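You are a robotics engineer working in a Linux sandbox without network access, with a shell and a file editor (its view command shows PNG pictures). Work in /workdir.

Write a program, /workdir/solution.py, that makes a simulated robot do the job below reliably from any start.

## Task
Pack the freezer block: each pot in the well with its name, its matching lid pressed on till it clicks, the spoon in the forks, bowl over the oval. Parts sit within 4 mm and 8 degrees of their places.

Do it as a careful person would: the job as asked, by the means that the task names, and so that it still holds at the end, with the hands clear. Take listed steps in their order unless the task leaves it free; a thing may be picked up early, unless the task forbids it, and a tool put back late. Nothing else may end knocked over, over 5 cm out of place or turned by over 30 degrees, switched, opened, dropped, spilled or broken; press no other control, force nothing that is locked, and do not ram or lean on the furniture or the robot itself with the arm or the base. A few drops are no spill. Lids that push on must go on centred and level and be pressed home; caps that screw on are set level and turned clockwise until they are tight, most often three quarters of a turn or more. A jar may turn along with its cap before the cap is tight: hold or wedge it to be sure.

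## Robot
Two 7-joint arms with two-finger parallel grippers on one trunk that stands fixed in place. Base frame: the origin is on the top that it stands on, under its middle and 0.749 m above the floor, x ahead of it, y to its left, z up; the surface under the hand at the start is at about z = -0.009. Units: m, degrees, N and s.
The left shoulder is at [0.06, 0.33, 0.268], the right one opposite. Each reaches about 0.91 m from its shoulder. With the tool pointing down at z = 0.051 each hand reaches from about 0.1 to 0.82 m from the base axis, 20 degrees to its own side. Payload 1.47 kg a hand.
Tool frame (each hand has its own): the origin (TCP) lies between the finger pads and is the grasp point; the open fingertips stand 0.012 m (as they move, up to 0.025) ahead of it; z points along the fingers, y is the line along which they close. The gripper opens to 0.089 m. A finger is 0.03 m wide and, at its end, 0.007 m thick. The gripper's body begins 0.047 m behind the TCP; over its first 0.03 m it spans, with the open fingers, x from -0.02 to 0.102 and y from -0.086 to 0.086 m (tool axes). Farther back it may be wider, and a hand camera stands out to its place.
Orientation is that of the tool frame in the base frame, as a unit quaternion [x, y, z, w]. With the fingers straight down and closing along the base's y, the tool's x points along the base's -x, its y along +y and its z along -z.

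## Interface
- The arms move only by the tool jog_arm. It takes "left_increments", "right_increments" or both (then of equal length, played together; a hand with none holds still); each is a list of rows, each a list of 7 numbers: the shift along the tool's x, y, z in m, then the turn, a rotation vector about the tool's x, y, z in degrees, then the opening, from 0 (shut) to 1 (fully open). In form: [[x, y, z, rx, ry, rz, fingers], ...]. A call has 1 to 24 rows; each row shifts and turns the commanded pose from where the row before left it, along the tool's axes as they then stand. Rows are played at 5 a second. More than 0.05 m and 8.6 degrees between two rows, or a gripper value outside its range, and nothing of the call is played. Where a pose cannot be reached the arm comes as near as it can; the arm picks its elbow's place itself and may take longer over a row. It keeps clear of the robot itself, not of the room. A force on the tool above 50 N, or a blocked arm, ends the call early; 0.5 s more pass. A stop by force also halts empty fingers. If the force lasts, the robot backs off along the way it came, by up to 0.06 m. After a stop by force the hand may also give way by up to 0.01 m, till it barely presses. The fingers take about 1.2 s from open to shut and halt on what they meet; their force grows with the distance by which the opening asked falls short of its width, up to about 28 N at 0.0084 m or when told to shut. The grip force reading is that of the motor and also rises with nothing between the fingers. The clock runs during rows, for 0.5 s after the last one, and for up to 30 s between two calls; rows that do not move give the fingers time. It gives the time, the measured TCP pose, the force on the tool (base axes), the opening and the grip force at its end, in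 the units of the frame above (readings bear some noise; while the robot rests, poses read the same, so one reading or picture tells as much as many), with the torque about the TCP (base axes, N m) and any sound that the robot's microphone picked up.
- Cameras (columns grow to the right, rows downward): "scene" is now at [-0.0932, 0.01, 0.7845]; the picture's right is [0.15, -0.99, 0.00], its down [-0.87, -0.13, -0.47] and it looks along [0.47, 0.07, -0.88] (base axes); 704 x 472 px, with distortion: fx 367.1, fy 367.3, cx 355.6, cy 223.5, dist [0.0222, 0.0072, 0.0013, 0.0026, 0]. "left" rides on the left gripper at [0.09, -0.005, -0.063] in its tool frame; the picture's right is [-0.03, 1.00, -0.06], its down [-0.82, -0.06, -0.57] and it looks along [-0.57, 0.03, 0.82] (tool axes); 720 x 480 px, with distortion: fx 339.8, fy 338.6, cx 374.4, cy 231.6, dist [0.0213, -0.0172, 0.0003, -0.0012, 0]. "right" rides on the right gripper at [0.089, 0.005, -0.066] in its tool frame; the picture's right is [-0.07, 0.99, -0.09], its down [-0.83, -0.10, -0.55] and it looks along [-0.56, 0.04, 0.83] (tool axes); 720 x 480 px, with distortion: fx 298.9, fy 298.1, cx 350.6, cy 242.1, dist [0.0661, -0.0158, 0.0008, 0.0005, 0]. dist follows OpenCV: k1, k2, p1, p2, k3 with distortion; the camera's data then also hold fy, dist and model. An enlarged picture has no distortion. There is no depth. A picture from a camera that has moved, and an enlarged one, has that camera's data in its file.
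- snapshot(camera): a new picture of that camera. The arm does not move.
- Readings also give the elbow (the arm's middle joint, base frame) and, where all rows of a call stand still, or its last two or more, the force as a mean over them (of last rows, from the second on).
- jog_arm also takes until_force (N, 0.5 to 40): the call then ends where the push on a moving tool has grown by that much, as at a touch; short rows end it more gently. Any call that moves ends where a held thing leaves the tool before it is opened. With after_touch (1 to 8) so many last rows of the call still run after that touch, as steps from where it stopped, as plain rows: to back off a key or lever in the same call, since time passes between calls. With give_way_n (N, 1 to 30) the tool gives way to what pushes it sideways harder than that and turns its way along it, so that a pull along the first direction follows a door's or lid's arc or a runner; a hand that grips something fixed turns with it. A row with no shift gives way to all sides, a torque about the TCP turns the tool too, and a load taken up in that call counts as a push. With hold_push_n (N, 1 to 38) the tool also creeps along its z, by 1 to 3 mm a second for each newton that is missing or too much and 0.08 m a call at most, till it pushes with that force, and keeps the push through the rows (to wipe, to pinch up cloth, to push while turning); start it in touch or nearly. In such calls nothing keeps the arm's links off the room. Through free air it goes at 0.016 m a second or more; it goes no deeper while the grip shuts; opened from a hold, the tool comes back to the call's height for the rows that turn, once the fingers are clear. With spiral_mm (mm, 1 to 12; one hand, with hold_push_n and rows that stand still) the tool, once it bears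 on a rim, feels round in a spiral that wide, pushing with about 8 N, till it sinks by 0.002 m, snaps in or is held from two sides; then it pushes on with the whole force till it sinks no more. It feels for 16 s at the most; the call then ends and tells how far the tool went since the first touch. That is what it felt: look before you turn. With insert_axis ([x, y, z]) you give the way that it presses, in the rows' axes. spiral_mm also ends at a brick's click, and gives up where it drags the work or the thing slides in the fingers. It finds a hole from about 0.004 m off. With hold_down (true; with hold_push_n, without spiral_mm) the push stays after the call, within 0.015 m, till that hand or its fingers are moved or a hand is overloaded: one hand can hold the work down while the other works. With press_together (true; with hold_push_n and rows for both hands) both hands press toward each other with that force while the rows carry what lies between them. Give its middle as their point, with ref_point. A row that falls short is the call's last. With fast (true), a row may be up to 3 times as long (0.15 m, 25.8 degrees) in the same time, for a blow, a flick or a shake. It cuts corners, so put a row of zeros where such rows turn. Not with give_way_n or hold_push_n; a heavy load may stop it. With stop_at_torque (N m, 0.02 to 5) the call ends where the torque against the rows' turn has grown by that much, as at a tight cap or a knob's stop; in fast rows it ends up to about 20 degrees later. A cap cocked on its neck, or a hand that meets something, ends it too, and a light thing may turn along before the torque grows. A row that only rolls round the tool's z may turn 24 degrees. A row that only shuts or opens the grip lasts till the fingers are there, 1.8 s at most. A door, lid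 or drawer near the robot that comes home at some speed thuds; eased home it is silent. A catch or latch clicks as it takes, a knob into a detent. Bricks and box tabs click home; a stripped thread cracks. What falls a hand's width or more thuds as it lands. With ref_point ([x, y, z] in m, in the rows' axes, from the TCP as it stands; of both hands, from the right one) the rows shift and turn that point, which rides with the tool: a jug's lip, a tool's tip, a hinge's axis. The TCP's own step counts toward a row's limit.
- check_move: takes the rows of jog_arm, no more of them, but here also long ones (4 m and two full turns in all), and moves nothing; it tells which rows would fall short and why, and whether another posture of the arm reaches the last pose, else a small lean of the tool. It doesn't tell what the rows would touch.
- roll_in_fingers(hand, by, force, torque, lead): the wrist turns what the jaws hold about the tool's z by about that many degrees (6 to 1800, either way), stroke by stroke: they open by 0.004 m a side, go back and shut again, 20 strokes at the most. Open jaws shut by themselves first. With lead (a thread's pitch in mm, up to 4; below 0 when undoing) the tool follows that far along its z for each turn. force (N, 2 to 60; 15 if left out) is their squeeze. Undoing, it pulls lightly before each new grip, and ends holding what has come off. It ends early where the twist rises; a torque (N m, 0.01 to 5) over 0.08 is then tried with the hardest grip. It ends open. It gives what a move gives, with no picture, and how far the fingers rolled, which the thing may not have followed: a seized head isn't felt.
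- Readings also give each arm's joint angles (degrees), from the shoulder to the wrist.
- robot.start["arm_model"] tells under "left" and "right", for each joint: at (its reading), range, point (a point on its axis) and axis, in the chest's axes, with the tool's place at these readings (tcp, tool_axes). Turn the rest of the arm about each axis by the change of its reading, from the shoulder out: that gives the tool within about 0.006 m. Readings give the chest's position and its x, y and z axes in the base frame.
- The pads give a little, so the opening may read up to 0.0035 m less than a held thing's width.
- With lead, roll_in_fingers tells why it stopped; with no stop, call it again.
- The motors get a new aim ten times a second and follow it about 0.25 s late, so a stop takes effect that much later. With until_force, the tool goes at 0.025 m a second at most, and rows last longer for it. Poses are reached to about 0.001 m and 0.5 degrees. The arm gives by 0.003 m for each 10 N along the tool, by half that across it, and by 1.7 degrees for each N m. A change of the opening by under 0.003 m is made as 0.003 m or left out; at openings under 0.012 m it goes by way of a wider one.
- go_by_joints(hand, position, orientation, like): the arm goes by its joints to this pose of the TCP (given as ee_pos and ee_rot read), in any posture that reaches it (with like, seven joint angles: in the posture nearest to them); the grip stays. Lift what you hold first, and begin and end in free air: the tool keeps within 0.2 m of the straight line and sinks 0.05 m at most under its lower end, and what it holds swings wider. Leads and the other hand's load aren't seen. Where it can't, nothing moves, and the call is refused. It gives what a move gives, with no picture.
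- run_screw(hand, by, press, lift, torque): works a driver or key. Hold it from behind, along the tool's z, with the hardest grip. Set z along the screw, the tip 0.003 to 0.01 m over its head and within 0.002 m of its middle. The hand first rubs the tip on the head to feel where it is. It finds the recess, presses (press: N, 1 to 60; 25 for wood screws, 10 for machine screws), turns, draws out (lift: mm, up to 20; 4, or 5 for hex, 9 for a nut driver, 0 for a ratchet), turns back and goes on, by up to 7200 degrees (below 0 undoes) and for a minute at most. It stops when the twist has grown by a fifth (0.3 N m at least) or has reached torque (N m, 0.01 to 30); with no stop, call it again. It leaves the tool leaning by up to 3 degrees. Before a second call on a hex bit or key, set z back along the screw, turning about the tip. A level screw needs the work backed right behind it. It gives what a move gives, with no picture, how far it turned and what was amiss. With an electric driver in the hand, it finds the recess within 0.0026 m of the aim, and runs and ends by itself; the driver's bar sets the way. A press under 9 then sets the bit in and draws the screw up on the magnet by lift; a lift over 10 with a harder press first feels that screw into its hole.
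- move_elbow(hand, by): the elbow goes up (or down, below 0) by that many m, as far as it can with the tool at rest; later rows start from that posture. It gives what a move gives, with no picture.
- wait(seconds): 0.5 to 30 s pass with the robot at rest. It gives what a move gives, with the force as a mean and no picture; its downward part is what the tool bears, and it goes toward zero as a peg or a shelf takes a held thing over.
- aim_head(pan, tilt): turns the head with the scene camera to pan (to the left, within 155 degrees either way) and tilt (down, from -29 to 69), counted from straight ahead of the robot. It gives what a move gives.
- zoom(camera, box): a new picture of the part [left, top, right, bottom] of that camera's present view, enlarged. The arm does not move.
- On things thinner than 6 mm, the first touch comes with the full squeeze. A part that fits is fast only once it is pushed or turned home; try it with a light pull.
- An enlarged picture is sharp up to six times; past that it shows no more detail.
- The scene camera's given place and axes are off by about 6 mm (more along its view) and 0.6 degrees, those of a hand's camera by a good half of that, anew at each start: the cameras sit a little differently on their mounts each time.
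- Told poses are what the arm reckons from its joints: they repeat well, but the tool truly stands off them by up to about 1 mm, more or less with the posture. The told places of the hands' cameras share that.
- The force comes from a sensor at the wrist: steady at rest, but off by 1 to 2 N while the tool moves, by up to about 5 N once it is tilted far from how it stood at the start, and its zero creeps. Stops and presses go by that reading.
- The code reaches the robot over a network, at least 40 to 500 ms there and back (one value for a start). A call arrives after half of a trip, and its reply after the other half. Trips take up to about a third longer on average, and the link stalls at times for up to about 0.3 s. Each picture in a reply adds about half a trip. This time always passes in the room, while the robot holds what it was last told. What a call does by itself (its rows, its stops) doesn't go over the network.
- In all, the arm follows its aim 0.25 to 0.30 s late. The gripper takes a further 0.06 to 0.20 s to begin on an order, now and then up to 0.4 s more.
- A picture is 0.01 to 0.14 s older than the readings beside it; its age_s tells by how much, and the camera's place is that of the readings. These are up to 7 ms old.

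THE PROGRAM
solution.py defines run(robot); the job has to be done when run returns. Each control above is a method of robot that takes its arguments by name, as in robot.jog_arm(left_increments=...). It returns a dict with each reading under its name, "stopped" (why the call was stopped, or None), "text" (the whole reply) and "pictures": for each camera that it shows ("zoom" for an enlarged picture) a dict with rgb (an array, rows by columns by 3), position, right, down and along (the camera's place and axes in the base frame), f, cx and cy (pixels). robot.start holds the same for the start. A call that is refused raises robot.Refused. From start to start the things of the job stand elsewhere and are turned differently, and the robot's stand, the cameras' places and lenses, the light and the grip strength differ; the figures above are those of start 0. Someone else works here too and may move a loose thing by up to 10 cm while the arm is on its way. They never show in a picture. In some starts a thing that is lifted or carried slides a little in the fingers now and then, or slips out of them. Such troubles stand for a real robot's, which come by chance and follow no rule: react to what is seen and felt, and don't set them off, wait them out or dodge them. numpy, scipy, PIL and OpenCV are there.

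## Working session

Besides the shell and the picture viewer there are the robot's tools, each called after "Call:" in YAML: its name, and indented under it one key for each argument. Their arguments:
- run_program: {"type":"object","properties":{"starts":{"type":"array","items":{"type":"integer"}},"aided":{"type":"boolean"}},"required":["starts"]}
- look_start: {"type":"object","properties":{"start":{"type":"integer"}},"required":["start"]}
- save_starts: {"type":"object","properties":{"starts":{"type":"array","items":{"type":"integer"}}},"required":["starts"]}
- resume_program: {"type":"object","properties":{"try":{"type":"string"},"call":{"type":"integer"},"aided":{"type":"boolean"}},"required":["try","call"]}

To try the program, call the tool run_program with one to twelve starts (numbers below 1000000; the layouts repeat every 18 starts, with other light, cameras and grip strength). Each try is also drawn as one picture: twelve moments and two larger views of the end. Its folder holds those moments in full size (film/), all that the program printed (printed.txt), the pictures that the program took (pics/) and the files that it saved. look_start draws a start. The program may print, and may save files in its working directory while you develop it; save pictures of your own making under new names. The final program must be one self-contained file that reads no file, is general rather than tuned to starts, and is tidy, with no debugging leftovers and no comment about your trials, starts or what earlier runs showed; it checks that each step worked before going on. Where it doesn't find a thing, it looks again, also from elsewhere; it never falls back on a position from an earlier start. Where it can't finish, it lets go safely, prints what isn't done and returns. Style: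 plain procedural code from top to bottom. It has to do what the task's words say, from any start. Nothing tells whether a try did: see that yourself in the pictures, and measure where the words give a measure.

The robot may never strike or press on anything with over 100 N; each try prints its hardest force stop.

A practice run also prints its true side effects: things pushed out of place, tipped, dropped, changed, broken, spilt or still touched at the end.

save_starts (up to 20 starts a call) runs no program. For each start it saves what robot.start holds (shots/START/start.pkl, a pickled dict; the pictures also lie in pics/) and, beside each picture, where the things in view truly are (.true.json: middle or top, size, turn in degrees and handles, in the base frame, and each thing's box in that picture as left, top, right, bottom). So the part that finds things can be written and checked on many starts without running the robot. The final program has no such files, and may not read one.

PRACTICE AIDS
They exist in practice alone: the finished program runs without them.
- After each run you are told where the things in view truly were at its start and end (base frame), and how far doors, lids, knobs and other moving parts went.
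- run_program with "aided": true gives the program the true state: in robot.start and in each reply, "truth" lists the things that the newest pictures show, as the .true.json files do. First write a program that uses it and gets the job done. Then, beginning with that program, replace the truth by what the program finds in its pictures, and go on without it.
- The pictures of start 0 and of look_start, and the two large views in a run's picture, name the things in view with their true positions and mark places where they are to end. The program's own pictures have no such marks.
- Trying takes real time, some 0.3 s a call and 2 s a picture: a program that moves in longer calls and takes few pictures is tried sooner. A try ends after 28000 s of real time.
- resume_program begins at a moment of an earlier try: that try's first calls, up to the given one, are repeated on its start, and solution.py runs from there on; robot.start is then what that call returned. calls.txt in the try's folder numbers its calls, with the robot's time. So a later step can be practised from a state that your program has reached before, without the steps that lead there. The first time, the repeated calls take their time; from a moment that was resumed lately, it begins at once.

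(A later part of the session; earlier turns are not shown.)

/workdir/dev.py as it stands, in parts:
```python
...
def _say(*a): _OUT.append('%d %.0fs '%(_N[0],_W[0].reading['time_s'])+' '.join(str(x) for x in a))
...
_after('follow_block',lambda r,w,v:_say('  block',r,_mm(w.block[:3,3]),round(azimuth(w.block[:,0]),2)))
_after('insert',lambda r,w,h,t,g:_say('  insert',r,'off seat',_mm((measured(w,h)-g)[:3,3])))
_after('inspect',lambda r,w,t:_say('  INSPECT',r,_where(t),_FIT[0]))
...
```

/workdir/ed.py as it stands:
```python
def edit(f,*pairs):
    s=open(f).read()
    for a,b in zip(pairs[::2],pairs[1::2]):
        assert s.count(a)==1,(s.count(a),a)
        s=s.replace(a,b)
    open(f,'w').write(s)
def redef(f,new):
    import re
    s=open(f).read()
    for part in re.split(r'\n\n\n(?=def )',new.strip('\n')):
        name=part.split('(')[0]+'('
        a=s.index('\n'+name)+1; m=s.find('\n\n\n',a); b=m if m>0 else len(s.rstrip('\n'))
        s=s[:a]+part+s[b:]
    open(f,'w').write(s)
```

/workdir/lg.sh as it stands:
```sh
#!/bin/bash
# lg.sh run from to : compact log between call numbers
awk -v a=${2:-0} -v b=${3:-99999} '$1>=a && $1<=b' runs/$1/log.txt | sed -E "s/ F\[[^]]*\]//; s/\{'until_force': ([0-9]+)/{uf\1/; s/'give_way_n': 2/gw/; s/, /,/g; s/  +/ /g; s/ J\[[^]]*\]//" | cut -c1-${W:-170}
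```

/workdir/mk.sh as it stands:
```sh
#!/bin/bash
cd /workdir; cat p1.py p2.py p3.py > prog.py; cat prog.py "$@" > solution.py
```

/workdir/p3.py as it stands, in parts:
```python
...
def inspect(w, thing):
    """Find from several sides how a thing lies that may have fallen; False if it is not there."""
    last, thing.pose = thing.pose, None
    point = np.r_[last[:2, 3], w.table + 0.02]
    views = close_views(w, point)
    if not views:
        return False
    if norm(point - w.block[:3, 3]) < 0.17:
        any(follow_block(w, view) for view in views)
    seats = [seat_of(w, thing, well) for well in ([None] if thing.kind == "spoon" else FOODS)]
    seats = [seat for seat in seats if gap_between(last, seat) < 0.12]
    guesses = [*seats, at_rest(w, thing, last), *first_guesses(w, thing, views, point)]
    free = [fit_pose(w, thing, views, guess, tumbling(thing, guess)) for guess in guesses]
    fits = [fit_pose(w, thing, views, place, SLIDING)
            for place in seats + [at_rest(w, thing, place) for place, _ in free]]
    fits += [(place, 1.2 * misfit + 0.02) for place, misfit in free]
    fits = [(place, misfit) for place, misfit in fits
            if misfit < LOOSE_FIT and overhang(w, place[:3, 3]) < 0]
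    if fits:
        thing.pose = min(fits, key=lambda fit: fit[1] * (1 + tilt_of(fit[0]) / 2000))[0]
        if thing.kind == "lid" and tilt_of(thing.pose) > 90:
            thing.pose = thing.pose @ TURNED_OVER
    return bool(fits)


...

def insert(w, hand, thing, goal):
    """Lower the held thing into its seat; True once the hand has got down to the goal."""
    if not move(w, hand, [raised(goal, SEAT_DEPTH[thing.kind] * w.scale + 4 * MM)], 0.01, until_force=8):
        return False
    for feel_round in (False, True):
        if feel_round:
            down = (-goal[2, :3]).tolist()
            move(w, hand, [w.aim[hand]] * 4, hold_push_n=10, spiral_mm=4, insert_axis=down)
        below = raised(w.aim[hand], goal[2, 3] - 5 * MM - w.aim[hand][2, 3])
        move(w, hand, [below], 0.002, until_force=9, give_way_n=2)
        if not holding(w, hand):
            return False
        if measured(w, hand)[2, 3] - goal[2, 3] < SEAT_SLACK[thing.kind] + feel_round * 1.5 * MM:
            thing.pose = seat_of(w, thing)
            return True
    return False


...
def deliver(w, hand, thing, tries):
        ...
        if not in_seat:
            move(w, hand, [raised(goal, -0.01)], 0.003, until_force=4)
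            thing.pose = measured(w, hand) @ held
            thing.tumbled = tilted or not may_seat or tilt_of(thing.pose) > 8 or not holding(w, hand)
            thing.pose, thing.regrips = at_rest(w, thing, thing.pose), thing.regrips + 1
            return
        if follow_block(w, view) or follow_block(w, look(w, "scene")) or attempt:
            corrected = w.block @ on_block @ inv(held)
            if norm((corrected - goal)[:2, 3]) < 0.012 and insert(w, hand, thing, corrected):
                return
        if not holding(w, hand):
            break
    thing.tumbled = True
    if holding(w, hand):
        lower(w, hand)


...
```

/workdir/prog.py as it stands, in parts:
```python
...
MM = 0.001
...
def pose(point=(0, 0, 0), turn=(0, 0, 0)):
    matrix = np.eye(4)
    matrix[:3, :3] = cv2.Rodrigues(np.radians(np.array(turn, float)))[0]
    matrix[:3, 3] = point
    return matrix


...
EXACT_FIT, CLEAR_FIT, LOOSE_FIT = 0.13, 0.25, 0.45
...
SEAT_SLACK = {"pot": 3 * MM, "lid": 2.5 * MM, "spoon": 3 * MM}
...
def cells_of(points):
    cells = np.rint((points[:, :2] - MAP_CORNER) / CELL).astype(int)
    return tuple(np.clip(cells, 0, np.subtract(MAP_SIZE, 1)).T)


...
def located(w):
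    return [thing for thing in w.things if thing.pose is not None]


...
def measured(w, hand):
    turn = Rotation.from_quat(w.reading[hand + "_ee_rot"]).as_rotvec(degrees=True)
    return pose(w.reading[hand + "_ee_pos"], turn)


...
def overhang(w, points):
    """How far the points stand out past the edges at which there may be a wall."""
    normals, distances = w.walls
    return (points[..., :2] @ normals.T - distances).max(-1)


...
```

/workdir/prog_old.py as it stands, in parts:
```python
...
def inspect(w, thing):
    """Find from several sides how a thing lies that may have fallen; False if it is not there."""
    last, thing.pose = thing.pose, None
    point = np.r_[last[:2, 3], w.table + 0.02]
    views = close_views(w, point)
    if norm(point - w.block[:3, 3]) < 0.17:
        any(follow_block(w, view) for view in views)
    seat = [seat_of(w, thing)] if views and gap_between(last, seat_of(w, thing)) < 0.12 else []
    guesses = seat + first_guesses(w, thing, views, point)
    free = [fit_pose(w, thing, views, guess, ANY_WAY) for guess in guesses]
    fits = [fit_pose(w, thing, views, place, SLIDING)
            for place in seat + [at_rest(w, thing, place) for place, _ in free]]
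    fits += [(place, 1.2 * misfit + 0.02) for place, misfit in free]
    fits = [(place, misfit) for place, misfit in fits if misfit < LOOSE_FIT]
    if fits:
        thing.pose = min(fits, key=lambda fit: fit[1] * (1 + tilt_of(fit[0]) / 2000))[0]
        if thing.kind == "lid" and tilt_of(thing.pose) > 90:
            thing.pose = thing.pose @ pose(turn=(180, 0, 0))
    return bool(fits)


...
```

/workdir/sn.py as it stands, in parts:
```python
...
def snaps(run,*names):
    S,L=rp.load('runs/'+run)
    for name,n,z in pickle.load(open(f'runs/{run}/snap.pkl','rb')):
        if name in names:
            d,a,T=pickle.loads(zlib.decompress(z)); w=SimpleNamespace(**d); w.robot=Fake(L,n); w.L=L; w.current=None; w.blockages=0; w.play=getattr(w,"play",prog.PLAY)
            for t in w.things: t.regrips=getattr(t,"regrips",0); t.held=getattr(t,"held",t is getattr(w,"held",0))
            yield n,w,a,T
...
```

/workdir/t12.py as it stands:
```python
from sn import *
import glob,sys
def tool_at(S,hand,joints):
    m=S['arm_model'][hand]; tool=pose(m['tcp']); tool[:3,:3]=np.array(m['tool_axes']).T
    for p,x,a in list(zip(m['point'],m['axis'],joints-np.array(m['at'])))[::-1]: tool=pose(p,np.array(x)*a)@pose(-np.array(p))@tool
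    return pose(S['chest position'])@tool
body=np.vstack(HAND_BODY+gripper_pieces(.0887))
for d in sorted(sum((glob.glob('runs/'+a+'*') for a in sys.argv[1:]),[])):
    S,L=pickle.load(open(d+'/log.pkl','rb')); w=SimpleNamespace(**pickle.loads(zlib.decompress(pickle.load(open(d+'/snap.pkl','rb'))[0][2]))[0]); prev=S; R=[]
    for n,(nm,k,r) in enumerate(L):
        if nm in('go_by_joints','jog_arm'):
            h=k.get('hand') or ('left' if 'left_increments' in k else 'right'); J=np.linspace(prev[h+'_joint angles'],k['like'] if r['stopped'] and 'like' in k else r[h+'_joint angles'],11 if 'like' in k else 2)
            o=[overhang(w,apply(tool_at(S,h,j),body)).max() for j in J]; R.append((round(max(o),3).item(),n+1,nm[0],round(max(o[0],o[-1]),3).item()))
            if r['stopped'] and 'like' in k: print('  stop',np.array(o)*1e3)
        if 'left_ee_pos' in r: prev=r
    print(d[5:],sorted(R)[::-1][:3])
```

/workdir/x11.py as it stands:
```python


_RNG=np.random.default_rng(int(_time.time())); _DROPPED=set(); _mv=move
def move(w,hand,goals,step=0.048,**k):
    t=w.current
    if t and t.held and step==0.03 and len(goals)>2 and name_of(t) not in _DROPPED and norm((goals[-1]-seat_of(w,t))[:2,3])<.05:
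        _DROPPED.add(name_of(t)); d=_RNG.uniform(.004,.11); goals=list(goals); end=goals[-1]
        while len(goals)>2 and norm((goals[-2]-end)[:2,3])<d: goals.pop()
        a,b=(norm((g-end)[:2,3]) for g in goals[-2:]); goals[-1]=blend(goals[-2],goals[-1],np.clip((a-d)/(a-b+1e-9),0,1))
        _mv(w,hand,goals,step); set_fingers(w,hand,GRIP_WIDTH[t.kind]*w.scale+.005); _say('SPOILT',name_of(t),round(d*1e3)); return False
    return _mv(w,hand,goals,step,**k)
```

Call:
run_program:
  starts: [20,23,24,26,27,28,29,37,39,54]
  aided: true

```text
start 20: the program ran to its end; ended at 472 s after 339 calls; force stops 0; side effects: none; picture: runs/029_start20/film.png
truly, at the start (base frame, m): freezer block middle [0.306, 0.035, 0.013], turned -72.0 degrees; carrot pot middle [0.486, -0.055, 0.018], turned 1.0 degrees; pea pot middle [0.566, 0.091, 0.018], turned -163.0 degrees; beetroot pot middle [0.478, 0.082, 0.018], turned -177.0 degrees; pumpkin pot middle [0.512, 0.276, 0.018], turned -122.0 degrees; tomato pot middle [0.074, 0.135, 0.018], turned -22.0 degrees; lentil pot middle [0.389, 0.264, 0.018], turned -164.0 degrees; weaning spoon middle [0.549, -0.509, 0.001], turned 138.0 degrees; orange pot lid middle [0.615, -0.265, 0.0], turned -163.0 degrees; green pot lid middle [0.572, -0.024, 0.0], turned 154.0 degrees; purple pot lid middle [0.467, -0.278, 0.0], turned 89.0 degrees; yellow pot lid middle [0.276, -0.316, 0.0], turned 76.0 degrees; red pot lid middle [0.215, -0.193, 0.0], turned 124.0 degrees; brown pot lid middle [0.434, -0.429, 0.0], turned -58.0 degrees; desk calendar middle [0.662, 0.458, 0.059], turned -38.0 degrees
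truly, at the end (base frame, m): freezer block middle [0.306, 0.035, 0.013], turned -72.0 degrees; carrot pot middle [0.342, 0.133, 0.026], turned 7.0 degrees; pea pot middle [0.367, 0.055, 0.026], turned -173.0 degrees; beetroot pot middle [0.391, -0.024, 0.026], turned 169.0 degrees; pumpkin pot middle [0.262, 0.108, 0.026], turned -145.0 degrees; tomato pot middle [0.287, 0.028, 0.026], turned 7.0 degrees; lentil pot middle [0.311, -0.049, 0.026], turned 141.0 degrees; weaning spoon middle [0.223, 0.01, 0.026], turned -72.0 degrees; orange pot lid middle [0.342, 0.133, 0.05], turned -71.0 degrees; green pot lid middle [0.367, 0.055, 0.05], turned -173.0 degrees; purple pot lid middle [0.391, -0.024, 0.05], turned 125.0 degrees; yellow pot lid middle [0.262, 0.108, 0.05], turned 155.0 degrees; red pot lid middle [0.287, 0.028, 0.05], turned 145.0 degrees; brown pot lid middle [0.311, -0.049, 0.05], turned 15.0 degrees
The freezer block is packed.
calls 339 cpu 42

start 23: the program ran to its end; ended at 636 s after 404 calls; force stops 0; side effects: none; picture: runs/029_start23/film.png
truly, at the start (base frame, m): freezer block middle [0.209, -0.091, 0.017], turned -110.0 degrees; carrot pot middle [0.138, 0.17, 0.021], turned 19.0 degrees; pea pot middle [0.446, 0.251, 0.021], turned 177.0 degrees; beetroot pot middle [0.422, -0.059, 0.021], turned -72.0 degrees; pumpkin pot middle [0.323, 0.085, 0.021], turned 171.0 degrees; tomato pot middle [0.551, 0.027, 0.021], turned -55.0 degrees; lentil pot middle [0.405, 0.057, 0.021], turned 167.0 degrees; weaning spoon middle [0.303, -0.505, 0.006], turned -78.0 degrees; orange pot lid middle [0.488, -0.33, 0.005], turned -44.0 degrees; purple pot lid middle [0.398, -0.512, 0.005], turned 99.0 degrees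; yellow pot lid middle [0.433, -0.184, 0.005], turned -17.0 degrees; red pot lid middle [0.358, -0.316, 0.005], turned -32.0 degrees; brown pot lid middle [0.293, -0.379, 0.005], turned -126.0 degrees
truly, at the end (base frame, m): freezer block middle [0.207, -0.09, 0.017], turned -111.0 degrees; carrot pot middle [0.29, -0.039, 0.029], turned -10.0 degrees; pea pot middle [0.263, -0.111, 0.029], turned 128.0 degrees; beetroot pot middle [0.236, -0.182, 0.029], turned -96.0 degrees; pumpkin pot middle [0.216, -0.012, 0.029], turned 171.0 degrees; tomato pot middle [0.19, -0.082, 0.029], turned -78.0 degrees; lentil pot middle [0.162, -0.153, 0.029], turned 132.0 degrees; weaning spoon middle [0.133, -0.061, 0.029], turned -111.0 degrees; orange pot lid middle [0.29, -0.039, 0.051], turned 10.0 degrees; green pot lid middle [0.263, -0.111, 0.051], turned 19.0 degrees; purple pot lid middle [0.236, -0.182, 0.051], turned 168.0 degrees; yellow pot lid middle [0.216, -0.012, 0.051], turned 35.0 degrees; red pot lid middle [0.19, -0.082, 0.051], turned 24.0 degrees; brown pot lid middle [0.162, -0.153, 0.051], turned -47.0 degrees
The freezer block is packed.
calls 403 cpu 51

start 24: the program ran to its end; ended at 515 s after 336 calls; force stops 0; side effects: none; picture: runs/029_start24/film.png
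truly, at the start (base frame, m): freezer block middle [0.359, 0.05, 0.017], turned -95.0 degrees; carrot pot middle [0.303, 0.288, 0.021], turned -117.0 degrees; pea pot middle [0.166, 0.064, 0.021], turned 144.0 degrees; beetroot pot middle [0.515, 0.214, 0.021], turned -104.0 degrees; pumpkin pot middle [0.429, 0.313, 0.021], turned 35.0 degrees; tomato pot middle [0.144, 0.211, 0.021], turned -3.0 degrees; lentil pot middle [0.596, 0.269, 0.021], turned -171.0 degrees; weaning spoon middle [0.402, -0.271, 0.004], turned 76.0 degrees; orange pot lid middle [0.313, -0.22, 0.003], turned 132.0 degrees; green pot lid middle [0.514, 0.044, 0.003], turned 153.0 degrees; purple pot lid middle [0.499, -0.281, 0.003], turned -150.0 degrees; yellow pot lid middle [0.312, -0.128, 0.003], turned 46.0 degrees; red pot lid middle [0.192, -0.173, 0.003], turned -78.0 degrees; brown pot lid middle [0.531, -0.13, 0.003], turned -33.0 degrees; desk calendar middle [0.706, 0.538, 0.057], turned -56.0 degrees
truly, at the end (base frame, m): freezer block middle [0.359, 0.05, 0.017], turned -95.0 degrees; carrot pot middle [0.433, 0.13, 0.03], turned -134.0 degrees; pea pot middle [0.426, 0.044, 0.03], turned 112.0 degrees; beetroot pot middle [0.419, -0.04, 0.03], turned -142.0 degrees; pumpkin pot middle [0.345, 0.136, 0.03], turned -12.0 degrees; tomato pot middle [0.338, 0.051, 0.03], turned 12.0 degrees; lentil pot middle [0.331, -0.033, 0.03], turned 144.0 degrees; weaning spoon middle [0.269, 0.059, 0.03], turned -94.0 degrees; orange pot lid middle [0.433, 0.13, 0.055], turned 140.0 degrees; green pot lid middle [0.426, 0.044, 0.055], turned 114.0 degrees; purple pot lid middle [0.419, -0.04, 0.055], turned -110.0 degrees; yellow pot lid middle [0.345, 0.136, 0.055], turned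 58.0 degrees; red pot lid middle [0.338, 0.051, 0.055], turned -54.0 degrees; brown pot lid middle [0.331, -0.033, 0.055], turned -12.0 degrees
The freezer block is packed.
calls 336 cpu 41

start 26: the program ran to its end; ended at 657 s after 420 calls; force stops 0; side effects: none; picture: runs/029_start26/film.png
truly, at the start (base frame, m): freezer block middle [0.338, 0.263, 0.012], turned -82.0 degrees; pea pot middle [0.153, 0.255, 0.016], turned -19.0 degrees; beetroot pot middle [0.497, 0.378, 0.016], turned -85.0 degrees; pumpkin pot middle [0.357, 0.604, 0.016], turned 79.0 degrees; tomato pot middle [0.552, 0.264, 0.016], turned -104.0 degrees; lentil pot middle [0.549, 0.497, 0.016], turned 71.0 degrees; weaning spoon middle [0.506, -0.142, 0.0], turned 117.0 degrees; orange pot lid middle [0.172, -0.074, -0.002], turned -150.0 degrees; green pot lid middle [0.278, 0.009, -0.002], turned -158.0 degrees; purple pot lid middle [0.516, 0.072, -0.002], turned 172.0 degrees; yellow pot lid middle [0.103, 0.037, -0.002], turned 3.0 degrees; red pot lid middle [0.512, 0.208, -0.002], turned -36.0 degrees; brown pot lid middle [0.485, -0.001, -0.002], turned -39.0 degrees; desk calendar middle [0.629, 0.739, 0.056], turned -37.0 degrees
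truly, at the end (base frame, m): freezer block middle [0.338, 0.263, 0.012], turned -82.0 degrees; carrot pot middle [0.393, 0.355, 0.025], turned -41.0 degrees; pea pot middle [0.405, 0.271, 0.025], turned -60.0 degrees; beetroot pot middle [0.415, 0.188, 0.025], turned -134.0 degrees; pumpkin pot middle [0.307, 0.343, 0.025], turned 47.0 degrees; tomato pot middle [0.318, 0.259, 0.025], turned -112.0 degrees; lentil pot middle [0.33, 0.176, 0.025], turned 20.0 degrees; weaning spoon middle [0.25, 0.251, 0.025], turned -82.0 degrees; orange pot lid middle [0.393, 0.355, 0.049], turned -53.0 degrees; green pot lid middle [0.405, 0.271, 0.049], turned -134.0 degrees; purple pot lid middle [0.415, 0.188, 0.049], turned -162.0 degrees; yellow pot lid middle [0.307, 0.343, 0.049], turned 47.0 degrees; red pot lid middle [0.318, 0.259, 0.049], turned -61.0 degrees; brown pot lid middle [0.33, 0.176, 0.049], turned -40.0 degrees
The freezer block is packed.
calls 420 cpu 44

start 27: the program ran to its end; ended at 536 s after 365 calls; force stops 0; side effects: none; picture: runs/029_start27/film.png
truly, at the start (base frame, m): freezer block middle [0.356, -0.234, 0.015], turned -94.0 degrees; carrot pot middle [0.514, -0.211, 0.02], turned -156.0 degrees; pea pot middle [0.677, -0.074, 0.02], turned -108.0 degrees; beetroot pot middle [0.099, 0.07, 0.02], turned -159.0 degrees; pumpkin pot middle [0.161, -0.106, 0.02], turned 94.0 degrees; tomato pot middle [0.459, 0.017, 0.02], turned -168.0 degrees; lentil pot middle [0.355, 0.037, 0.02], turned 144.0 degrees; weaning spoon middle [0.485, -0.718, 0.002], turned 79.0 degrees; orange pot lid middle [0.39, -0.589, 0.001], turned -146.0 degrees; green pot lid middle [0.372, -0.415, 0.001], turned 51.0 degrees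; purple pot lid middle [0.174, -0.227, 0.001], turned 134.0 degrees; yellow pot lid middle [0.131, -0.42, 0.001], turned 19.0 degrees; red pot lid middle [0.252, -0.563, 0.001], turned 72.0 degrees; brown pot lid middle [0.517, -0.382, 0.001], turned -98.0 degrees
truly, at the end (base frame, m): freezer block middle [0.356, -0.234, 0.015], turned -94.0 degrees; carrot pot middle [0.43, -0.153, 0.028], turned -153.0 degrees; pea pot middle [0.424, -0.239, 0.028], turned -112.0 degrees; beetroot pot middle [0.417, -0.325, 0.028], turned 123.0 degrees; pumpkin pot middle [0.342, -0.146, 0.028], turned 68.0 degrees; tomato pot middle [0.336, -0.233, 0.028], turned -166.0 degrees; lentil pot middle [0.329, -0.319, 0.028], turned 97.0 degrees; weaning spoon middle [0.267, -0.228, 0.028], turned -94.0 degrees; orange pot lid middle [0.43, -0.153, 0.053], turned -99.0 degrees; green pot lid middle [0.424, -0.239, 0.053], turned 67.0 degrees; purple pot lid middle [0.417, -0.325, 0.053], turned 98.0 degrees; yellow pot lid middle [0.342, -0.146, 0.053], turned 109.0 degrees; red pot lid middle [0.336, -0.233, 0.053], turned 141.0 degrees; brown pot lid middle [0.329, -0.319, 0.053], turned -90.0 degrees
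The freezer block is packed.
calls 364 cpu 39

start 28: the program ran to its end; ended at 499 s after 345 calls; force stops 0; side effects: none; picture: runs/029_start28/film.png
truly, at the start (base frame, m): freezer block middle [0.237, -0.001, 0.017], turned 91.0 degrees; carrot pot middle [0.271, 0.295, 0.022], turned 2.0 degrees; pea pot middle [0.409, 0.158, 0.022], turned -58.0 degrees; beetroot pot middle [0.472, 0.059, 0.022], turned -78.0 degrees; pumpkin pot middle [0.2, 0.195, 0.022], turned -146.0 degrees; tomato pot middle [0.314, 0.188, 0.022], turned -55.0 degrees; lentil pot middle [0.388, 0.284, 0.022], turned -32.0 degrees; weaning spoon middle [0.389, -0.374, 0.005], turned 153.0 degrees; orange pot lid middle [0.51, -0.159, 0.004], turned 146.0 degrees; green pot lid middle [0.162, -0.228, 0.004], turned -102.0 degrees; purple pot lid middle [0.276, -0.251, 0.004], turned -85.0 degrees; yellow pot lid middle [0.464, -0.235, 0.004], turned -130.0 degrees; red pot lid middle [0.399, -0.094, 0.004], turned -39.0 degrees; brown pot lid middle [0.482, -0.024, 0.004], turned 152.0 degrees
truly, at the end (base frame, m): freezer block middle [0.236, -0.001, 0.017], turned 91.0 degrees; carrot pot middle [0.172, -0.088, 0.031], turned -58.0 degrees; pea pot middle [0.17, -0.003, 0.031], turned -101.0 degrees; beetroot pot middle [0.168, 0.082, 0.031], turned -45.0 degrees; pumpkin pot middle [0.259, -0.085, 0.031], turned -163.0 degrees; tomato pot middle [0.258, 0.0, 0.031], turned -73.0 degrees; lentil pot middle [0.255, 0.086, 0.031], turned -69.0 degrees; weaning spoon middle [0.325, 0.001, 0.031], turned 91.0 degrees; orange pot lid middle [0.172, -0.088, 0.055], turned 119.0 degrees; green pot lid middle [0.17, -0.003, 0.055], turned -98.0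 degrees; purple pot lid middle [0.168, 0.082, 0.055], turned -63.0 degrees; yellow pot lid middle [0.259, -0.085, 0.055], turned -98.0 degrees; red pot lid middle [0.258, 0.0, 0.055], turned -8.0 degrees; brown pot lid middle [0.255, 0.086, 0.055], turned -157.0 degrees
The freezer block is packed.
calls 345 cpu 41

start 29: the program ran to its end; ended at 845 s after 505 calls; force stops 0; side effects: none; picture: runs/029_start29/film.png
truly, at the start (base frame, m): freezer block middle [0.387, 0.029, 0.015], turned 137.0 degrees; carrot pot middle [0.584, 0.248, 0.019], turned 177.0 degrees; pea pot middle [0.389, 0.482, 0.019], turned 129.0 degrees; beetroot pot middle [0.277, 0.432, 0.019], turned -48.0 degrees; pumpkin pot middle [0.551, 0.356, 0.019], turned 160.0 degrees; tomato pot middle [0.471, 0.198, 0.019], turned -38.0 degrees; lentil pot middle [0.54, 0.116, 0.019], turned 111.0 degrees; weaning spoon middle [-0.072, -0.12, 0.004], turned -15.0 degrees; orange pot lid middle [0.23, 0.19, 0.003], turned 33.0 degrees; green pot lid middle [0.237, -0.074, 0.003], turned 170.0 degrees; purple pot lid middle [0.09, 0.116, 0.003], turned -29.0 degrees; yellow pot lid middle [0.138, -0.028, 0.003], turned 90.0 degrees; red pot lid middle [0.365, -0.16, 0.003], turned 122.0 degrees; brown pot lid middle [0.281, -0.329, 0.003], turned -59.0 degrees
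truly, at the end (base frame, m): freezer block middle [0.384, 0.029, 0.015], turned 137.0 degrees; carrot pot middle [0.399, -0.067, 0.027], turned 130.0 degrees; pea pot middle [0.344, -0.015, 0.027], turned 64.0 degrees; beetroot pot middle [0.288, 0.039, 0.027], turned -124.0 degrees; pumpkin pot middle [0.454, -0.011, 0.027], turned 94.0 degrees; tomato pot middle [0.398, 0.042, 0.027], turned -32.0 degrees; lentil pot middle [0.342, 0.095, 0.027], turned 80.0 degrees; weaning spoon middle [0.439, 0.087, 0.027], turned 137.0 degrees; orange pot lid middle [0.399, -0.067, 0.049], turned -17.0 degrees; green pot lid middle [0.344, -0.015, 0.049], turned 156.0 degrees; purple pot lid middle [0.288, 0.039, 0.049], turned -58.0 degrees; yellow pot lid middle [0.454, -0.011, 0.049], turned 124.0 degrees; red pot lid middle [0.398, 0.042, 0.049], turned -71.0 degrees; brown pot lid middle [0.342, 0.095, 0.049], turned -25.0 degrees
The freezer block is packed.
calls 504 cpu 75

start 37: the program ran to its end; ended at 601 s after 375 calls; force stops 0; side effects: none; picture: runs/029_start37/film.png
truly, at the start (base frame, m): freezer block middle [0.35, 0.057, 0.017], turned -90.0 degrees; carrot pot middle [0.531, 0.15, 0.021], turned -57.0 degrees; pea pot middle [0.171, 0.152, 0.021], turned 120.0 degrees; beetroot pot middle [0.457, 0.235, 0.021], turned 14.0 degrees; pumpkin pot middle [0.297, 0.341, 0.021], turned -150.0 degrees; tomato pot middle [0.258, 0.427, 0.021], turned -138.0 degrees; lentil pot middle [0.486, 0.376, 0.021], turned 124.0 degrees; weaning spoon middle [0.322, -0.217, 0.006], turned 84.0 degrees; orange pot lid middle [0.256, -0.122, 0.005], turned 152.0 degrees; green pot lid middle [0.545, -0.341, 0.005], turned 140.0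 degrees; purple pot lid middle [0.466, -0.136, 0.005], turned -162.0 degrees; yellow pot lid middle [0.137, 0.023, 0.005], turned 157.0 degrees; red pot lid middle [0.245, -0.215, 0.005], turned -87.0 degrees; brown pot lid middle [0.597, 0.006, 0.005], turned 140.0 degrees
truly, at the end (base frame, m): freezer block middle [0.338, 0.063, 0.017], turned -90.0 degrees; carrot pot middle [0.397, 0.137, 0.029], turned -50.0 degrees; pea pot middle [0.396, 0.064, 0.029], turned 90.0 degrees; beetroot pot middle [0.396, -0.012, 0.029], turned -37.0 degrees; pumpkin pot middle [0.32, 0.139, 0.029], turned 137.0 degrees; tomato pot middle [0.319, 0.063, 0.029], turned -175.0 degrees; lentil pot middle [0.319, -0.012, 0.029], turned 82.0 degrees; weaning spoon middle [0.259, 0.064, 0.029], turned -91.0 degrees; orange pot lid middle [0.397, 0.137, 0.051], turned -178.0 degrees; green pot lid middle [0.396, 0.064, 0.051], turned -164.0 degrees; purple pot lid middle [0.396, -0.012, 0.051], turned -150.0 degrees; yellow pot lid middle [0.32, 0.139, 0.051], turned -168.0 degrees; red pot lid middle [0.319, 0.063, 0.051], turned -66.0 degrees; brown pot lid middle [0.319, -0.012, 0.051], turned 112.0 degrees
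The freezer block is packed.
calls 375 cpu 52

start 39: the program ran to its end; ended at 678 s after 391 calls; force stops 0; side effects: none; picture: runs/029_start39/film.png
truly, at the start (base frame, m): freezer block middle [0.32, 0.098, 0.012], turned -86.0 degrees; carrot pot middle [0.111, 0.171, 0.017], turned 40.0 degrees; pea pot middle [0.252, 0.492, 0.017], turned -69.0 degrees; beetroot pot middle [0.298, 0.412, 0.017], turned 90.0 degrees; pumpkin pot middle [0.531, 0.325, 0.017], turned 14.0 degrees; tomato pot middle [0.211, 0.29, 0.017], turned 107.0 degrees; lentil pot middle [0.526, 0.171, 0.017], turned 162.0 degrees; weaning spoon middle [0.284, -0.321, 0.0], turned -91.0 degrees; orange pot lid middle [0.118, -0.07, -0.001], turned -155.0 degrees; green pot lid middle [0.393, -0.128, -0.001], turned 98.0 degrees; purple pot lid middle [0.469, 0.069, -0.001], turned -18.0 degrees; yellow pot lid middle [0.451, -0.261, -0.001], turned -45.0 degrees; red pot lid middle [0.613, -0.146, -0.001], turned 67.0 degrees; brown pot lid middle [0.57, 0.032, -0.001], turned -100.0 degrees
truly, at the end (base frame, m): freezer block middle [0.319, 0.097, 0.012], turned -86.0 degrees; carrot pot middle [0.378, 0.184, 0.025], turned 18.0 degrees; pea pot middle [0.383, 0.103, 0.025], turned -144.0 degrees; beetroot pot middle [0.39, 0.019, 0.025], turned 26.0 degrees; pumpkin pot middle [0.292, 0.179, 0.025], turned -34.0 degrees; tomato pot middle [0.299, 0.097, 0.025], turned 109.0 degrees; lentil pot middle [0.304, 0.012, 0.025], turned 143.0 degrees; weaning spoon middle [0.232, 0.092, 0.025], turned -86.0 degrees; orange pot lid middle [0.378, 0.184, 0.049], turned -153.0 degrees; green pot lid middle [0.383, 0.103, 0.049], turned 150.0 degrees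; purple pot lid middle [0.39, 0.019, 0.049], turned -63.0 degrees; yellow pot lid middle [0.292, 0.179, 0.049], turned -27.0 degrees; red pot lid middle [0.299, 0.097, 0.049], turned 103.0 degrees; brown pot lid middle [0.304, 0.012, 0.049], turned -126.0 degrees
The freezer block is packed.
calls 388 cpu 50

start 54: the program ran to its end; ended at 582 s after 403 calls; force stops 0; side effects: none; picture: runs/029_start54/film.png
truly, at the start (base frame, m): freezer block middle [0.314, 0.151, 0.01], turned -89.0 degrees; carrot pot middle [0.552, 0.25, 0.014], turned -111.0 degrees; pea pot middle [0.47, 0.12, 0.014], turned -115.0 degrees; beetroot pot middle [0.423, 0.397, 0.014], turned 172.0 degrees; pumpkin pot middle [0.085, 0.18, 0.014], turned 24.0 degrees; tomato pot middle [0.284, 0.523, 0.014], turned 6.0 degrees; lentil pot middle [0.606, 0.313, 0.014], turned 15.0 degrees; weaning spoon middle [0.262, -0.243, -0.002], turned 0.0 degrees; orange pot lid middle [0.112, 0.005, -0.003], turned -178.0 degrees; green pot lid middle [0.381, -0.1, -0.003], turned -21.0 degrees; purple pot lid middle [0.492, -0.196, -0.003], turned -132.0 degrees; yellow pot lid middle [0.25, -0.329, -0.003], turned -137.0 degrees; red pot lid middle [0.327, -0.356, -0.003], turned -17.0 degrees; brown pot lid middle [0.118, -0.186, -0.003], turned 172.0 degrees; desk calendar middle [0.671, 0.569, 0.056], turned -40.0 degrees
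truly, at the end (base frame, m): freezer block middle [0.314, 0.151, 0.01], turned -89.0 degrees; carrot pot middle [0.376, 0.234, 0.022], turned -169.0 degrees; pea pot middle [0.377, 0.151, 0.022], turned -116.0 degrees; beetroot pot middle [0.379, 0.072, 0.022], turned 112.0 degrees; pumpkin pot middle [0.293, 0.233, 0.022], turned 48.0 degrees; tomato pot middle [0.294, 0.152, 0.022], turned -68.0 degrees; lentil pot middle [0.295, 0.069, 0.022], turned -35.0 degrees; weaning spoon middle [0.228, 0.151, 0.022], turned -89.0 degrees; orange pot lid middle [0.376, 0.234, 0.046], turned -105.0 degrees; green pot lid middle [0.377, 0.151, 0.046], turned -17.0 degrees; purple pot lid middle [0.379, 0.072, 0.046], turned -65.0 degrees; yellow pot lid middle [0.293, 0.233, 0.046], turned -74.0 degrees; red pot lid middle [0.294, 0.152, 0.046], turned 42.0 degrees; brown pot lid middle [0.295, 0.069, 0.046], turned -158.0 degrees
The freezer block is packed.
calls 400 cpu 43
```

```bash
cd /workdir && export OMP_NUM_THREADS=1 OPENBLAS_NUM_THREADS=1; python3 story.py $(ls runs | grep ^029); python3 t12.py 029; grep -n "block True" runs/029_start37/log.txt | cut -c1-80 | uniq -f 4 | head -40 | awk '{print $1,$5,$6}' | tr '\n' ' '
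```

```text
== 029_start20
== 029_start23
PACKED carrot pot | REFUSED@119 SWING@119 Pr10
PACKED carrot lid | Pr0 SLIP i@265:0/0 i@272:0/0 t-0.2 Pr0
PACKED spoon [132.7, | Pr0 DRIFT@392 DRIFT@394 DRIFT@395 DRIFT@397
== 029_start24
== 029_start26
PACKED carrot lid | Pl0 MOVED pickF Pl0
== 029_start27
PACKED pea pot | REFUSED@63 SWING@63 Pr0
== 029_start28
== 029_start29
PACKED pumpkin pot | Pl0 SLIP i@158:0/0 Pr0
PACKED lentil pot | Pl0 SLIP i@197:0/0 i@204:0/0 Pl0
PACKED tomato lid | Pl0 insF insF insF SLIP i@286:45/48 Pl32 i@310:0/0 t-0.3 Pl0
PACKED beetroot lid | REFUSED@373 SWING@373 Pr0
PACKED spoon [439.1, | Pr-27 SLIP i@483:0/0 Pl0
== 029_start37
PACKED spoon [258.9, | Pr-27 pickF i@345:0/0 i@352:0/0 Pl0
== 029_start39
PACKED carrot pot | REFUSED@91 SWING@91 REFUSED@91 SWING@91 REFUSED@91 SWING@91 Pr-20
PACKED pea lid | Pl0 MOVED pickF Pr0
PACKED pumpkin lid | Pr0 SLIP i@297:0/0 i@304:0/0 t0.2 Pr0
== 029_start54
PACKED pea pot | REFUSED@90 SWING@90 Pl0
PACKED tomato pot | Pl0 MOVED pickF Pl0
PACKED pumpkin pot | REFUSED@182 SWING@182 Pl-20
PACKED lentil lid | REFUSED@354 SWING@354 Pl-20
029_start20 [(-0.085, 227, 'j', -0.085), (-0.085, 224, 'j', -0.085), (-0.085, 223, 'j', -0.085)]
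029_start23 [(-0.12, 102, 'j', -0.12), (-0.12, 99, 'g', -0.12), (-0.125, 108, 'j', -0.125)]
029_start24 [(-0.104, 154, 'j', -0.104), (-0.104, 151, 'j', -0.104), (-0.104, 150, 'j', -0.104)]
029_start26 [(-0.007, 418, 'g', -0.007), (-0.007, 314, 'g', -0.007), (-0.007, 107, 'g', -0.007)]
029_start27 [(-0.006, 85, 'g', -0.008), (-0.008, 88, 'j', -0.008), (-0.01, 90, 'j', -0.01)]
029_start28 [(-0.104, 109, 'j', -0.104), (-0.104, 108, 'j', -0.104), (-0.108, 225, 'g', -0.182)]
029_start29 [(0.02, 150, 'g', 0.02), (0.02, 149, 'g', 0.02), (0.002, 151, 'g', 0.002)]
029_start37 [(-0.067, 311, 'j', -0.067), (-0.067, 308, 'j', -0.067), (-0.068, 307, 'j', -0.068)]
029_start39 [(-0.005, 120, 'j', -0.005), (-0.005, 119, 'j', -0.005), (-0.037, 210, 'j', -0.037)]
029_start54 [(-0.007, 74, 'g', -0.007), (-0.007, 72, 'g', -0.007), (-0.019, 213, 'j', -0.019)]
26:69 [370.1, 57.2, 30:74 [370.2, 57.3, 39:87 [369.1, 58.2, 45:94 [361.6, 59.9, 54:106 [361.7, 60.2, 58:111 [361.6, 60.2, 67:123 [361.9, 59.7, 71:128 [362.0, 59.7, 80:140 [361.7, 60.1, 87:151 [356.7, 63.5, 96:163 [356.4, 63.6, 103:170 [356.3, 63.6, 112:184 [357.5, 63.0, 116:189 [357.4, 62.9, 131:210 [356.2, 64.2, 135:215 [356.6, 63.9, 150:235 [356.5, 63.8, 154:240 [356.6, 63.7, 169:260 [357.5, 62.8, 173:265 [357.2, 62.8, 188:284 [358.0, 63.9, 192:289 [357.5, 63.9, 207:312 [357.0, 64.0, 214:319 [356.8, 64.2, 235:366 [356.5, 62.7, 239:371 [357.1, 63.0, 242:375 [357.2, 63.6, 
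```

```bash
cd /workdir; W=190 ./lg.sh 029_start37 86 95; W=190 ./lg.sh 029_start37 139 152; W=190 ./lg.sh 029_start37 328 345; grep -h -A1 REFUSED runs/029*/log.txt | cut -c1-230; W=190 ./lg.sh 029_start29 250 287
```

```text
87 107s held [1.9,-0.3,28.1] change [-0.6,-0.2,0.0] 0.3 tomato pot [330.2,57.7,57.7] tilt 0.3 err [-1.8,1.7,0.7] truetilt 0 0.08
87 107s block True [369.1,58.2,22.6] -89.71
88 108s move True {uf8} left [333.3,55.6,76.0] w46.5 off [0.5,-0.5,-0.2]
89 110s move False {uf9,gw} left [332.3,56.2,68.3] w46.5 off [-0.6,0.2,16.1]
90 120s move False {'hold_push_n': 10,'spiral_mm': 4} left [323.8,61.1,57.8] w46.5 off [-8.5,4.9,-10.5]
91 121s move False {uf9,gw} left [324.3,60.3,56.9] w46.5 off [0.5,-0.8,4.7]
91 121s insert True off seat [-8.5,4.2,-0.3]
94 124s block True [361.6,59.9,22.6] -90.75
94 124s looks True [-0.1,1.1,0.0] tomato pot [323.2,60.4,29.2] tilt 0.0 err [-0.8,0.4,0.2] truetilt 0 0.07
94 124s PACKED tomato pot [323.2,60.4,29.2] tilt 0.0 err [-0.8,0.4,0.2] truetilt 0
140 192s held [1.6,-0.5,27.9] change [-0.7,-0.6,-0.3] 0.3 pumpkin pot [324.0,135.7,58.0] tilt 0.3 err [-1.0,1.7,1.0] truetilt 0 0.04
140 192s block True [361.7,60.1,22.6] -90.73
141 193s move True {uf8} left [326.9,133.3,76.4] w45.5 off [0.4,0.0,0.4]
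142 196s move False {uf9,gw} left [326.5,133.6,67.9] w45.5 off [-0.2,0.3,15.9]
143 205s move False {'hold_push_n': 10,'spiral_mm': 4} left [320.6,138.7,57.2] w45.5 off [-5.9,5.1,-10.7]
144 206s move False {uf9,gw} left [320.3,138.5,57.3] w45.5 off [-0.3,-0.2,5.3]
144 206s insert True off seat [-6.2,5.2,0.3]
147 209s block False [361.7,60.1,22.6] -90.73
151 213s block True [356.7,63.5,22.6] -90.44
151 213s looks True [-0.0,1.2,0.0] pumpkin pot [319.0,138.6,29.2] tilt 0.0 err [-0.0,-0.4,0.2] truetilt 0 0.06
151 213s PACKED pumpkin pot [319.0,138.6,29.2] tilt 0.0 err [-0.0,-0.4,0.2] truetilt 0
331 521s PLAN spoon ('right',[6.07,0.25,0.03,-101.8,-0.0,-27.0,-0.0])
332 521s track spoon [321.7,-216.4,6.7] tilt 0.0 err [-0.3,0.6,0.7] truetilt 0 yawerr 0.2 0.08
334 523s track spoon [321.6,-211.0,6.7] tilt 0.0 err [-0.4,6.0,0.7] truetilt 0 yawerr 0.0 0.17
335 526s move True {uf6} right [324.2,-186.1,32.0] w25.2 off [0.0,0.0,0.1]
336 528s pick False right [324.2,-186.1,32.0] w0.0
345 541s INSPECT True spoon [289.1,-263.3,6.7] tilt 0.0 TUMBLED err [0.1,0.7,0.7] truetilt 0 yawerr 0.1 0.21
119 160s    REFUSED go_by_joints it found no way there; nothing moved
119 160s   SWING FAILED [77.87, 0.47, 0.16, 42.13, -0.0, 10.0, 0.0] right [411.0, -190.1, 490.7] w88.7 F[0.1, 0.5, 0.1] J[19, -28, 0, 106, 4, 84, -10]
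--
63 62s    REFUSED go_by_joints it found no way there; nothing moved
63 62s   SWING FAILED [-77.08, 0.49, 0.18, 0.0, -0.0, -8.0, -0.0] left [147.8, -103.1, 182.5] w88.8 F[0.4, -0.1, -0.1] J[72, -4, 10, 130, -9, 52, -105]
--
373 629s    REFUSED go_by_joints it found no way there; nothing moved
373 629s   SWING FAILED [86.36, 0.45, 0.16, 3.64, 0.0, 0.0, 0.0] right [398.3, -67.2, 157.7] w14.1 F[0.5, -0.5, 0.1] J[50, -3, -12, 132, -1, 50, 23]
--
91 132s    REFUSED go_by_joints it found no way there; nothing moved
91 132s   SWING FAILED [84.42, 0.46, 0.16, -4.42, -0.0, 10.0, 0.0] right [302.1, 96.1, 156.5] w64.0 F[0.4, 0.5, 0.0] J[55, 9, 2, 118, 12, 54, 76]
91 132s    REFUSED go_by_joints it found no way there; nothing moved
91 132s   SWING FAILED [79.55, 0.48, 0.16, 60.45, 0.0, 10.0, 0.0] right [302.1, 96.1, 156.5] w64.0 F[0.4, 0.5, 0.0] J[55, 9, 2, 118, 12, 54, 76]
91 132s    REFUSED go_by_joints it found no way there; nothing moved
91 132s   SWING FAILED [79.55, 0.48, 0.16, -119.55, -0.0, -10.0, -0.0] right [302.1, 96.1, 156.5] w64.0 F[0.4, 0.5, 0.0] J[55, 9, 2, 118, 12, 54, 76]
--
90 101s    REFUSED go_by_joints it found no way there; nothing moved
90 101s   SWING FAILED [-78.67, 0.5, 0.16, 110.08, 0.0, -8.0, 0.0] left [112.7, -6.4, 162.3] w89.0 F[-0.2, -0.4, -0.4] J[79, -14, 2, 141, 1, 60, 0]
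--
182 236s    REFUSED go_by_joints it found no way there; nothing moved
182 236s   SWING FAILED [85.53, 0.46, 0.16, 14.47, 0.0, 10.0, -0.0] right [398.4, -139.2, 451.8] w89.0 F[0.8, 0.8, 0.2] J[28, -28, 0, 112, 2, 78, -5]
--
354 508s    REFUSED go_by_joints it found no way there; nothing moved
354 508s   SWING FAILED [-79.67, 0.5, 0.16, 119.67, -0.0, -10.0, -0.0] left [405.1, 235.9, 488.7] w14.1 F[0.3, 0.1, -0.4] J[19, -26, 1, 102, -7, 92, 29]
250 379s track tomato lid [365.4,-160.2,3.1] tilt 0.0 err [0.4,-0.2,0.1] truetilt 0 0.05
251 382s move True {uf6} left [365.6,-160.1,22.2] w62.1 off [0.2,0.1,0.0]
252 384s pick True left [365.6,-160.2,22.4] w49.3
257 392s held [-0.0,0.2,19.3] change [0.0,-0.0,-0.0] 0.0 tomato lid [397.5,44.3,69.6] tilt 0.1 err [-0.5,0.3,3.6] truetilt 0 0.16
257 392s block True [369.0,14.2,20.5] 136.74
258 394s move True {uf8} left [396.4,43.7,78.0] w48.8 off [0.1,0.7,-0.7]
259 396s move False {uf9,gw} left [396.9,42.9,73.7] w48.8 off [0.6,-0.3,9.8]
260 413s move True {'hold_push_n': 10,'spiral_mm': 4} left [397.0,43.5,73.6] w48.8 off [0.1,0.6,-0.1]
261 414s move False {uf9,gw} left [397.1,43.0,73.7] w48.8 off [0.2,-0.1,9.8]
261 414s insert False off seat [0.8,0.0,4.8]
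264 416s held [0.8,0.4,20.7] change [0.8,0.2,1.4] 3.3 tomato lid [396.3,42.1,67.0] tilt 3.0 err [-0.7,-0.9,2.0] truetilt 1 0.08
264 416s block True [369.2,13.9,20.5] 136.71
265 418s move True {uf8} left [397.0,42.5,79.9] w48.8 off [0.2,0.2,-0.2]
266 420s move False {uf9,gw} left [397.4,41.5,74.3] w48.8 off [0.6,-0.9,9.0]
267 437s move True {'hold_push_n': 10,'spiral_mm': 4} left [399.1,41.4,74.2] w48.8 off [1.7,-0.1,-0.1]
268 439s move False {uf9,gw} left [398.8,41.0,74.4] w48.8 off [-0.3,-0.4,9.1]
268 439s insert False off seat [2.0,-1.3,4.1]
271 440s held [1.2,0.0,21.0] change [0.4,-0.4,0.3] 1.5 tomato lid [397.2,42.9,68.2] tilt 1.4 err [0.2,-1.1,2.2] truetilt 3 0.06
271 440s block True [369.5,13.7,20.5] 136.71
272 442s move True {uf8} left [396.2,41.8,79.8] w48.8 off [-0.5,-0.1,-0.6]
273 444s move False {uf9,gw} left [397.3,40.3,74.7] w48.8 off [0.8,-1.6,9.0]
274 462s move True {'hold_push_n': 10,'spiral_mm': 4} left [393.0,39.6,75.3] w48.8 off [-4.3,-0.7,0.6]
275 463s move False {uf9,gw} left [393.7,39.5,74.7] w48.8 off [0.7,-0.1,9.0]
275 463s insert False off seat [-3.0,-2.4,4.0]
277 465s STOP stopped in row 7 (left hand): the held thing left the tool; the commanded pose is now the measured one
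277 465s move False {} left [472.0,120.0,74.7] w36.0 off [-40.5,-61.8,36.4]
286 479s block False [369.5,13.7,20.5] 136.71
286 479s block True [369.9,13.2,20.5] 136.8
286 479s INSPECT True tomato lid [462.1,103.1,18.4] tilt 45.5 TUMBLED err [0.1,0.1,-0.6] truetilt 48 0.29
```

```bash
cd /workdir && export OMP_NUM_THREADS=1 OPENBLAS_NUM_THREADS=1 && cat > t16.py <<'EOF'
from sn import *
import glob,os
n,w,a,T=[s for s in snaps('028_start36','inspect') if s[0]==1056][0]
D=lambda w:ndimage.distance_transform_edt(~w.bare)*2
print(w.walls, D(w)[cells_of(np.array([[.35,.89]]))])
for r in sorted(glob.glob('runs/029*')+glob.glob('runs/023*')):
    n,w,a,T=next(snaps(os.path.basename(r),'pack')); print(r[-2:],D(w)[cells_of(np.array([t.pose[:3,3] for t in located(w)]))].max().round(),end='; ')
EOF
python3 t16.py
```

```text
(array([[ 1.  , -0.09],
       [ 0.09,  1.  ],
       [-0.09, -1.  ]]), array([0.7 , 0.95, 0.48])) [0.]
19 0.0; 21 0.0; 22 0.0; 25 0.0; 30 0.0; 31 0.0; 32 0.0; 33 13.0; 34 0.0; 35 0.0; 20 0.0; 23 0.0; 24 0.0; 26 90.0; 27 0.0; 28 0.0; 29 0.0; 37 0.0; 39 0.0; 54 0.0; 
```

```bash
cd /workdir && cat > e1.py <<'EOF'
from ed import *
edit('p3.py','''    fits = [(place, misfit) for place, misfit in fits
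            if misfit < LOOSE_FIT and overhang(w, place[:3, 3]) < 0]
''','''    fits = [(place, misfit) for place, misfit in fits if misfit < LOOSE_FIT]
''','''def insert(w, hand, thing, goal):
    """Lower the held thing into its seat; True once the hand has got down to the goal."""
''','''def insert(w, hand, thing, goal, attempt):
    """Lower the held thing into its seat; True once the hand has got down to the goal.

    The thing may have slid down in the fingers, so each new attempt may stop a little higher.
    """
''','''        if measured(w, hand)[2, 3] - goal[2, 3] < SEAT_SLACK[thing.kind] + feel_round * 1.5 * MM:
''','''        slack = SEAT_SLACK[thing.kind] + (attempt + 1.5 * feel_round) * MM
        if measured(w, hand)[2, 3] - goal[2, 3] < slack:
''','insert(w, hand, thing, corrected)','insert(w, hand, thing, corrected, attempt)')
edit('dev.py',"lambda r,w,h,t,g:_say('  insert'","lambda r,w,h,t,g,a:_say('  insert'")
EOF
python3 e1.py && ./mk.sh dev.py x11.py
```

```text
(no output)
```

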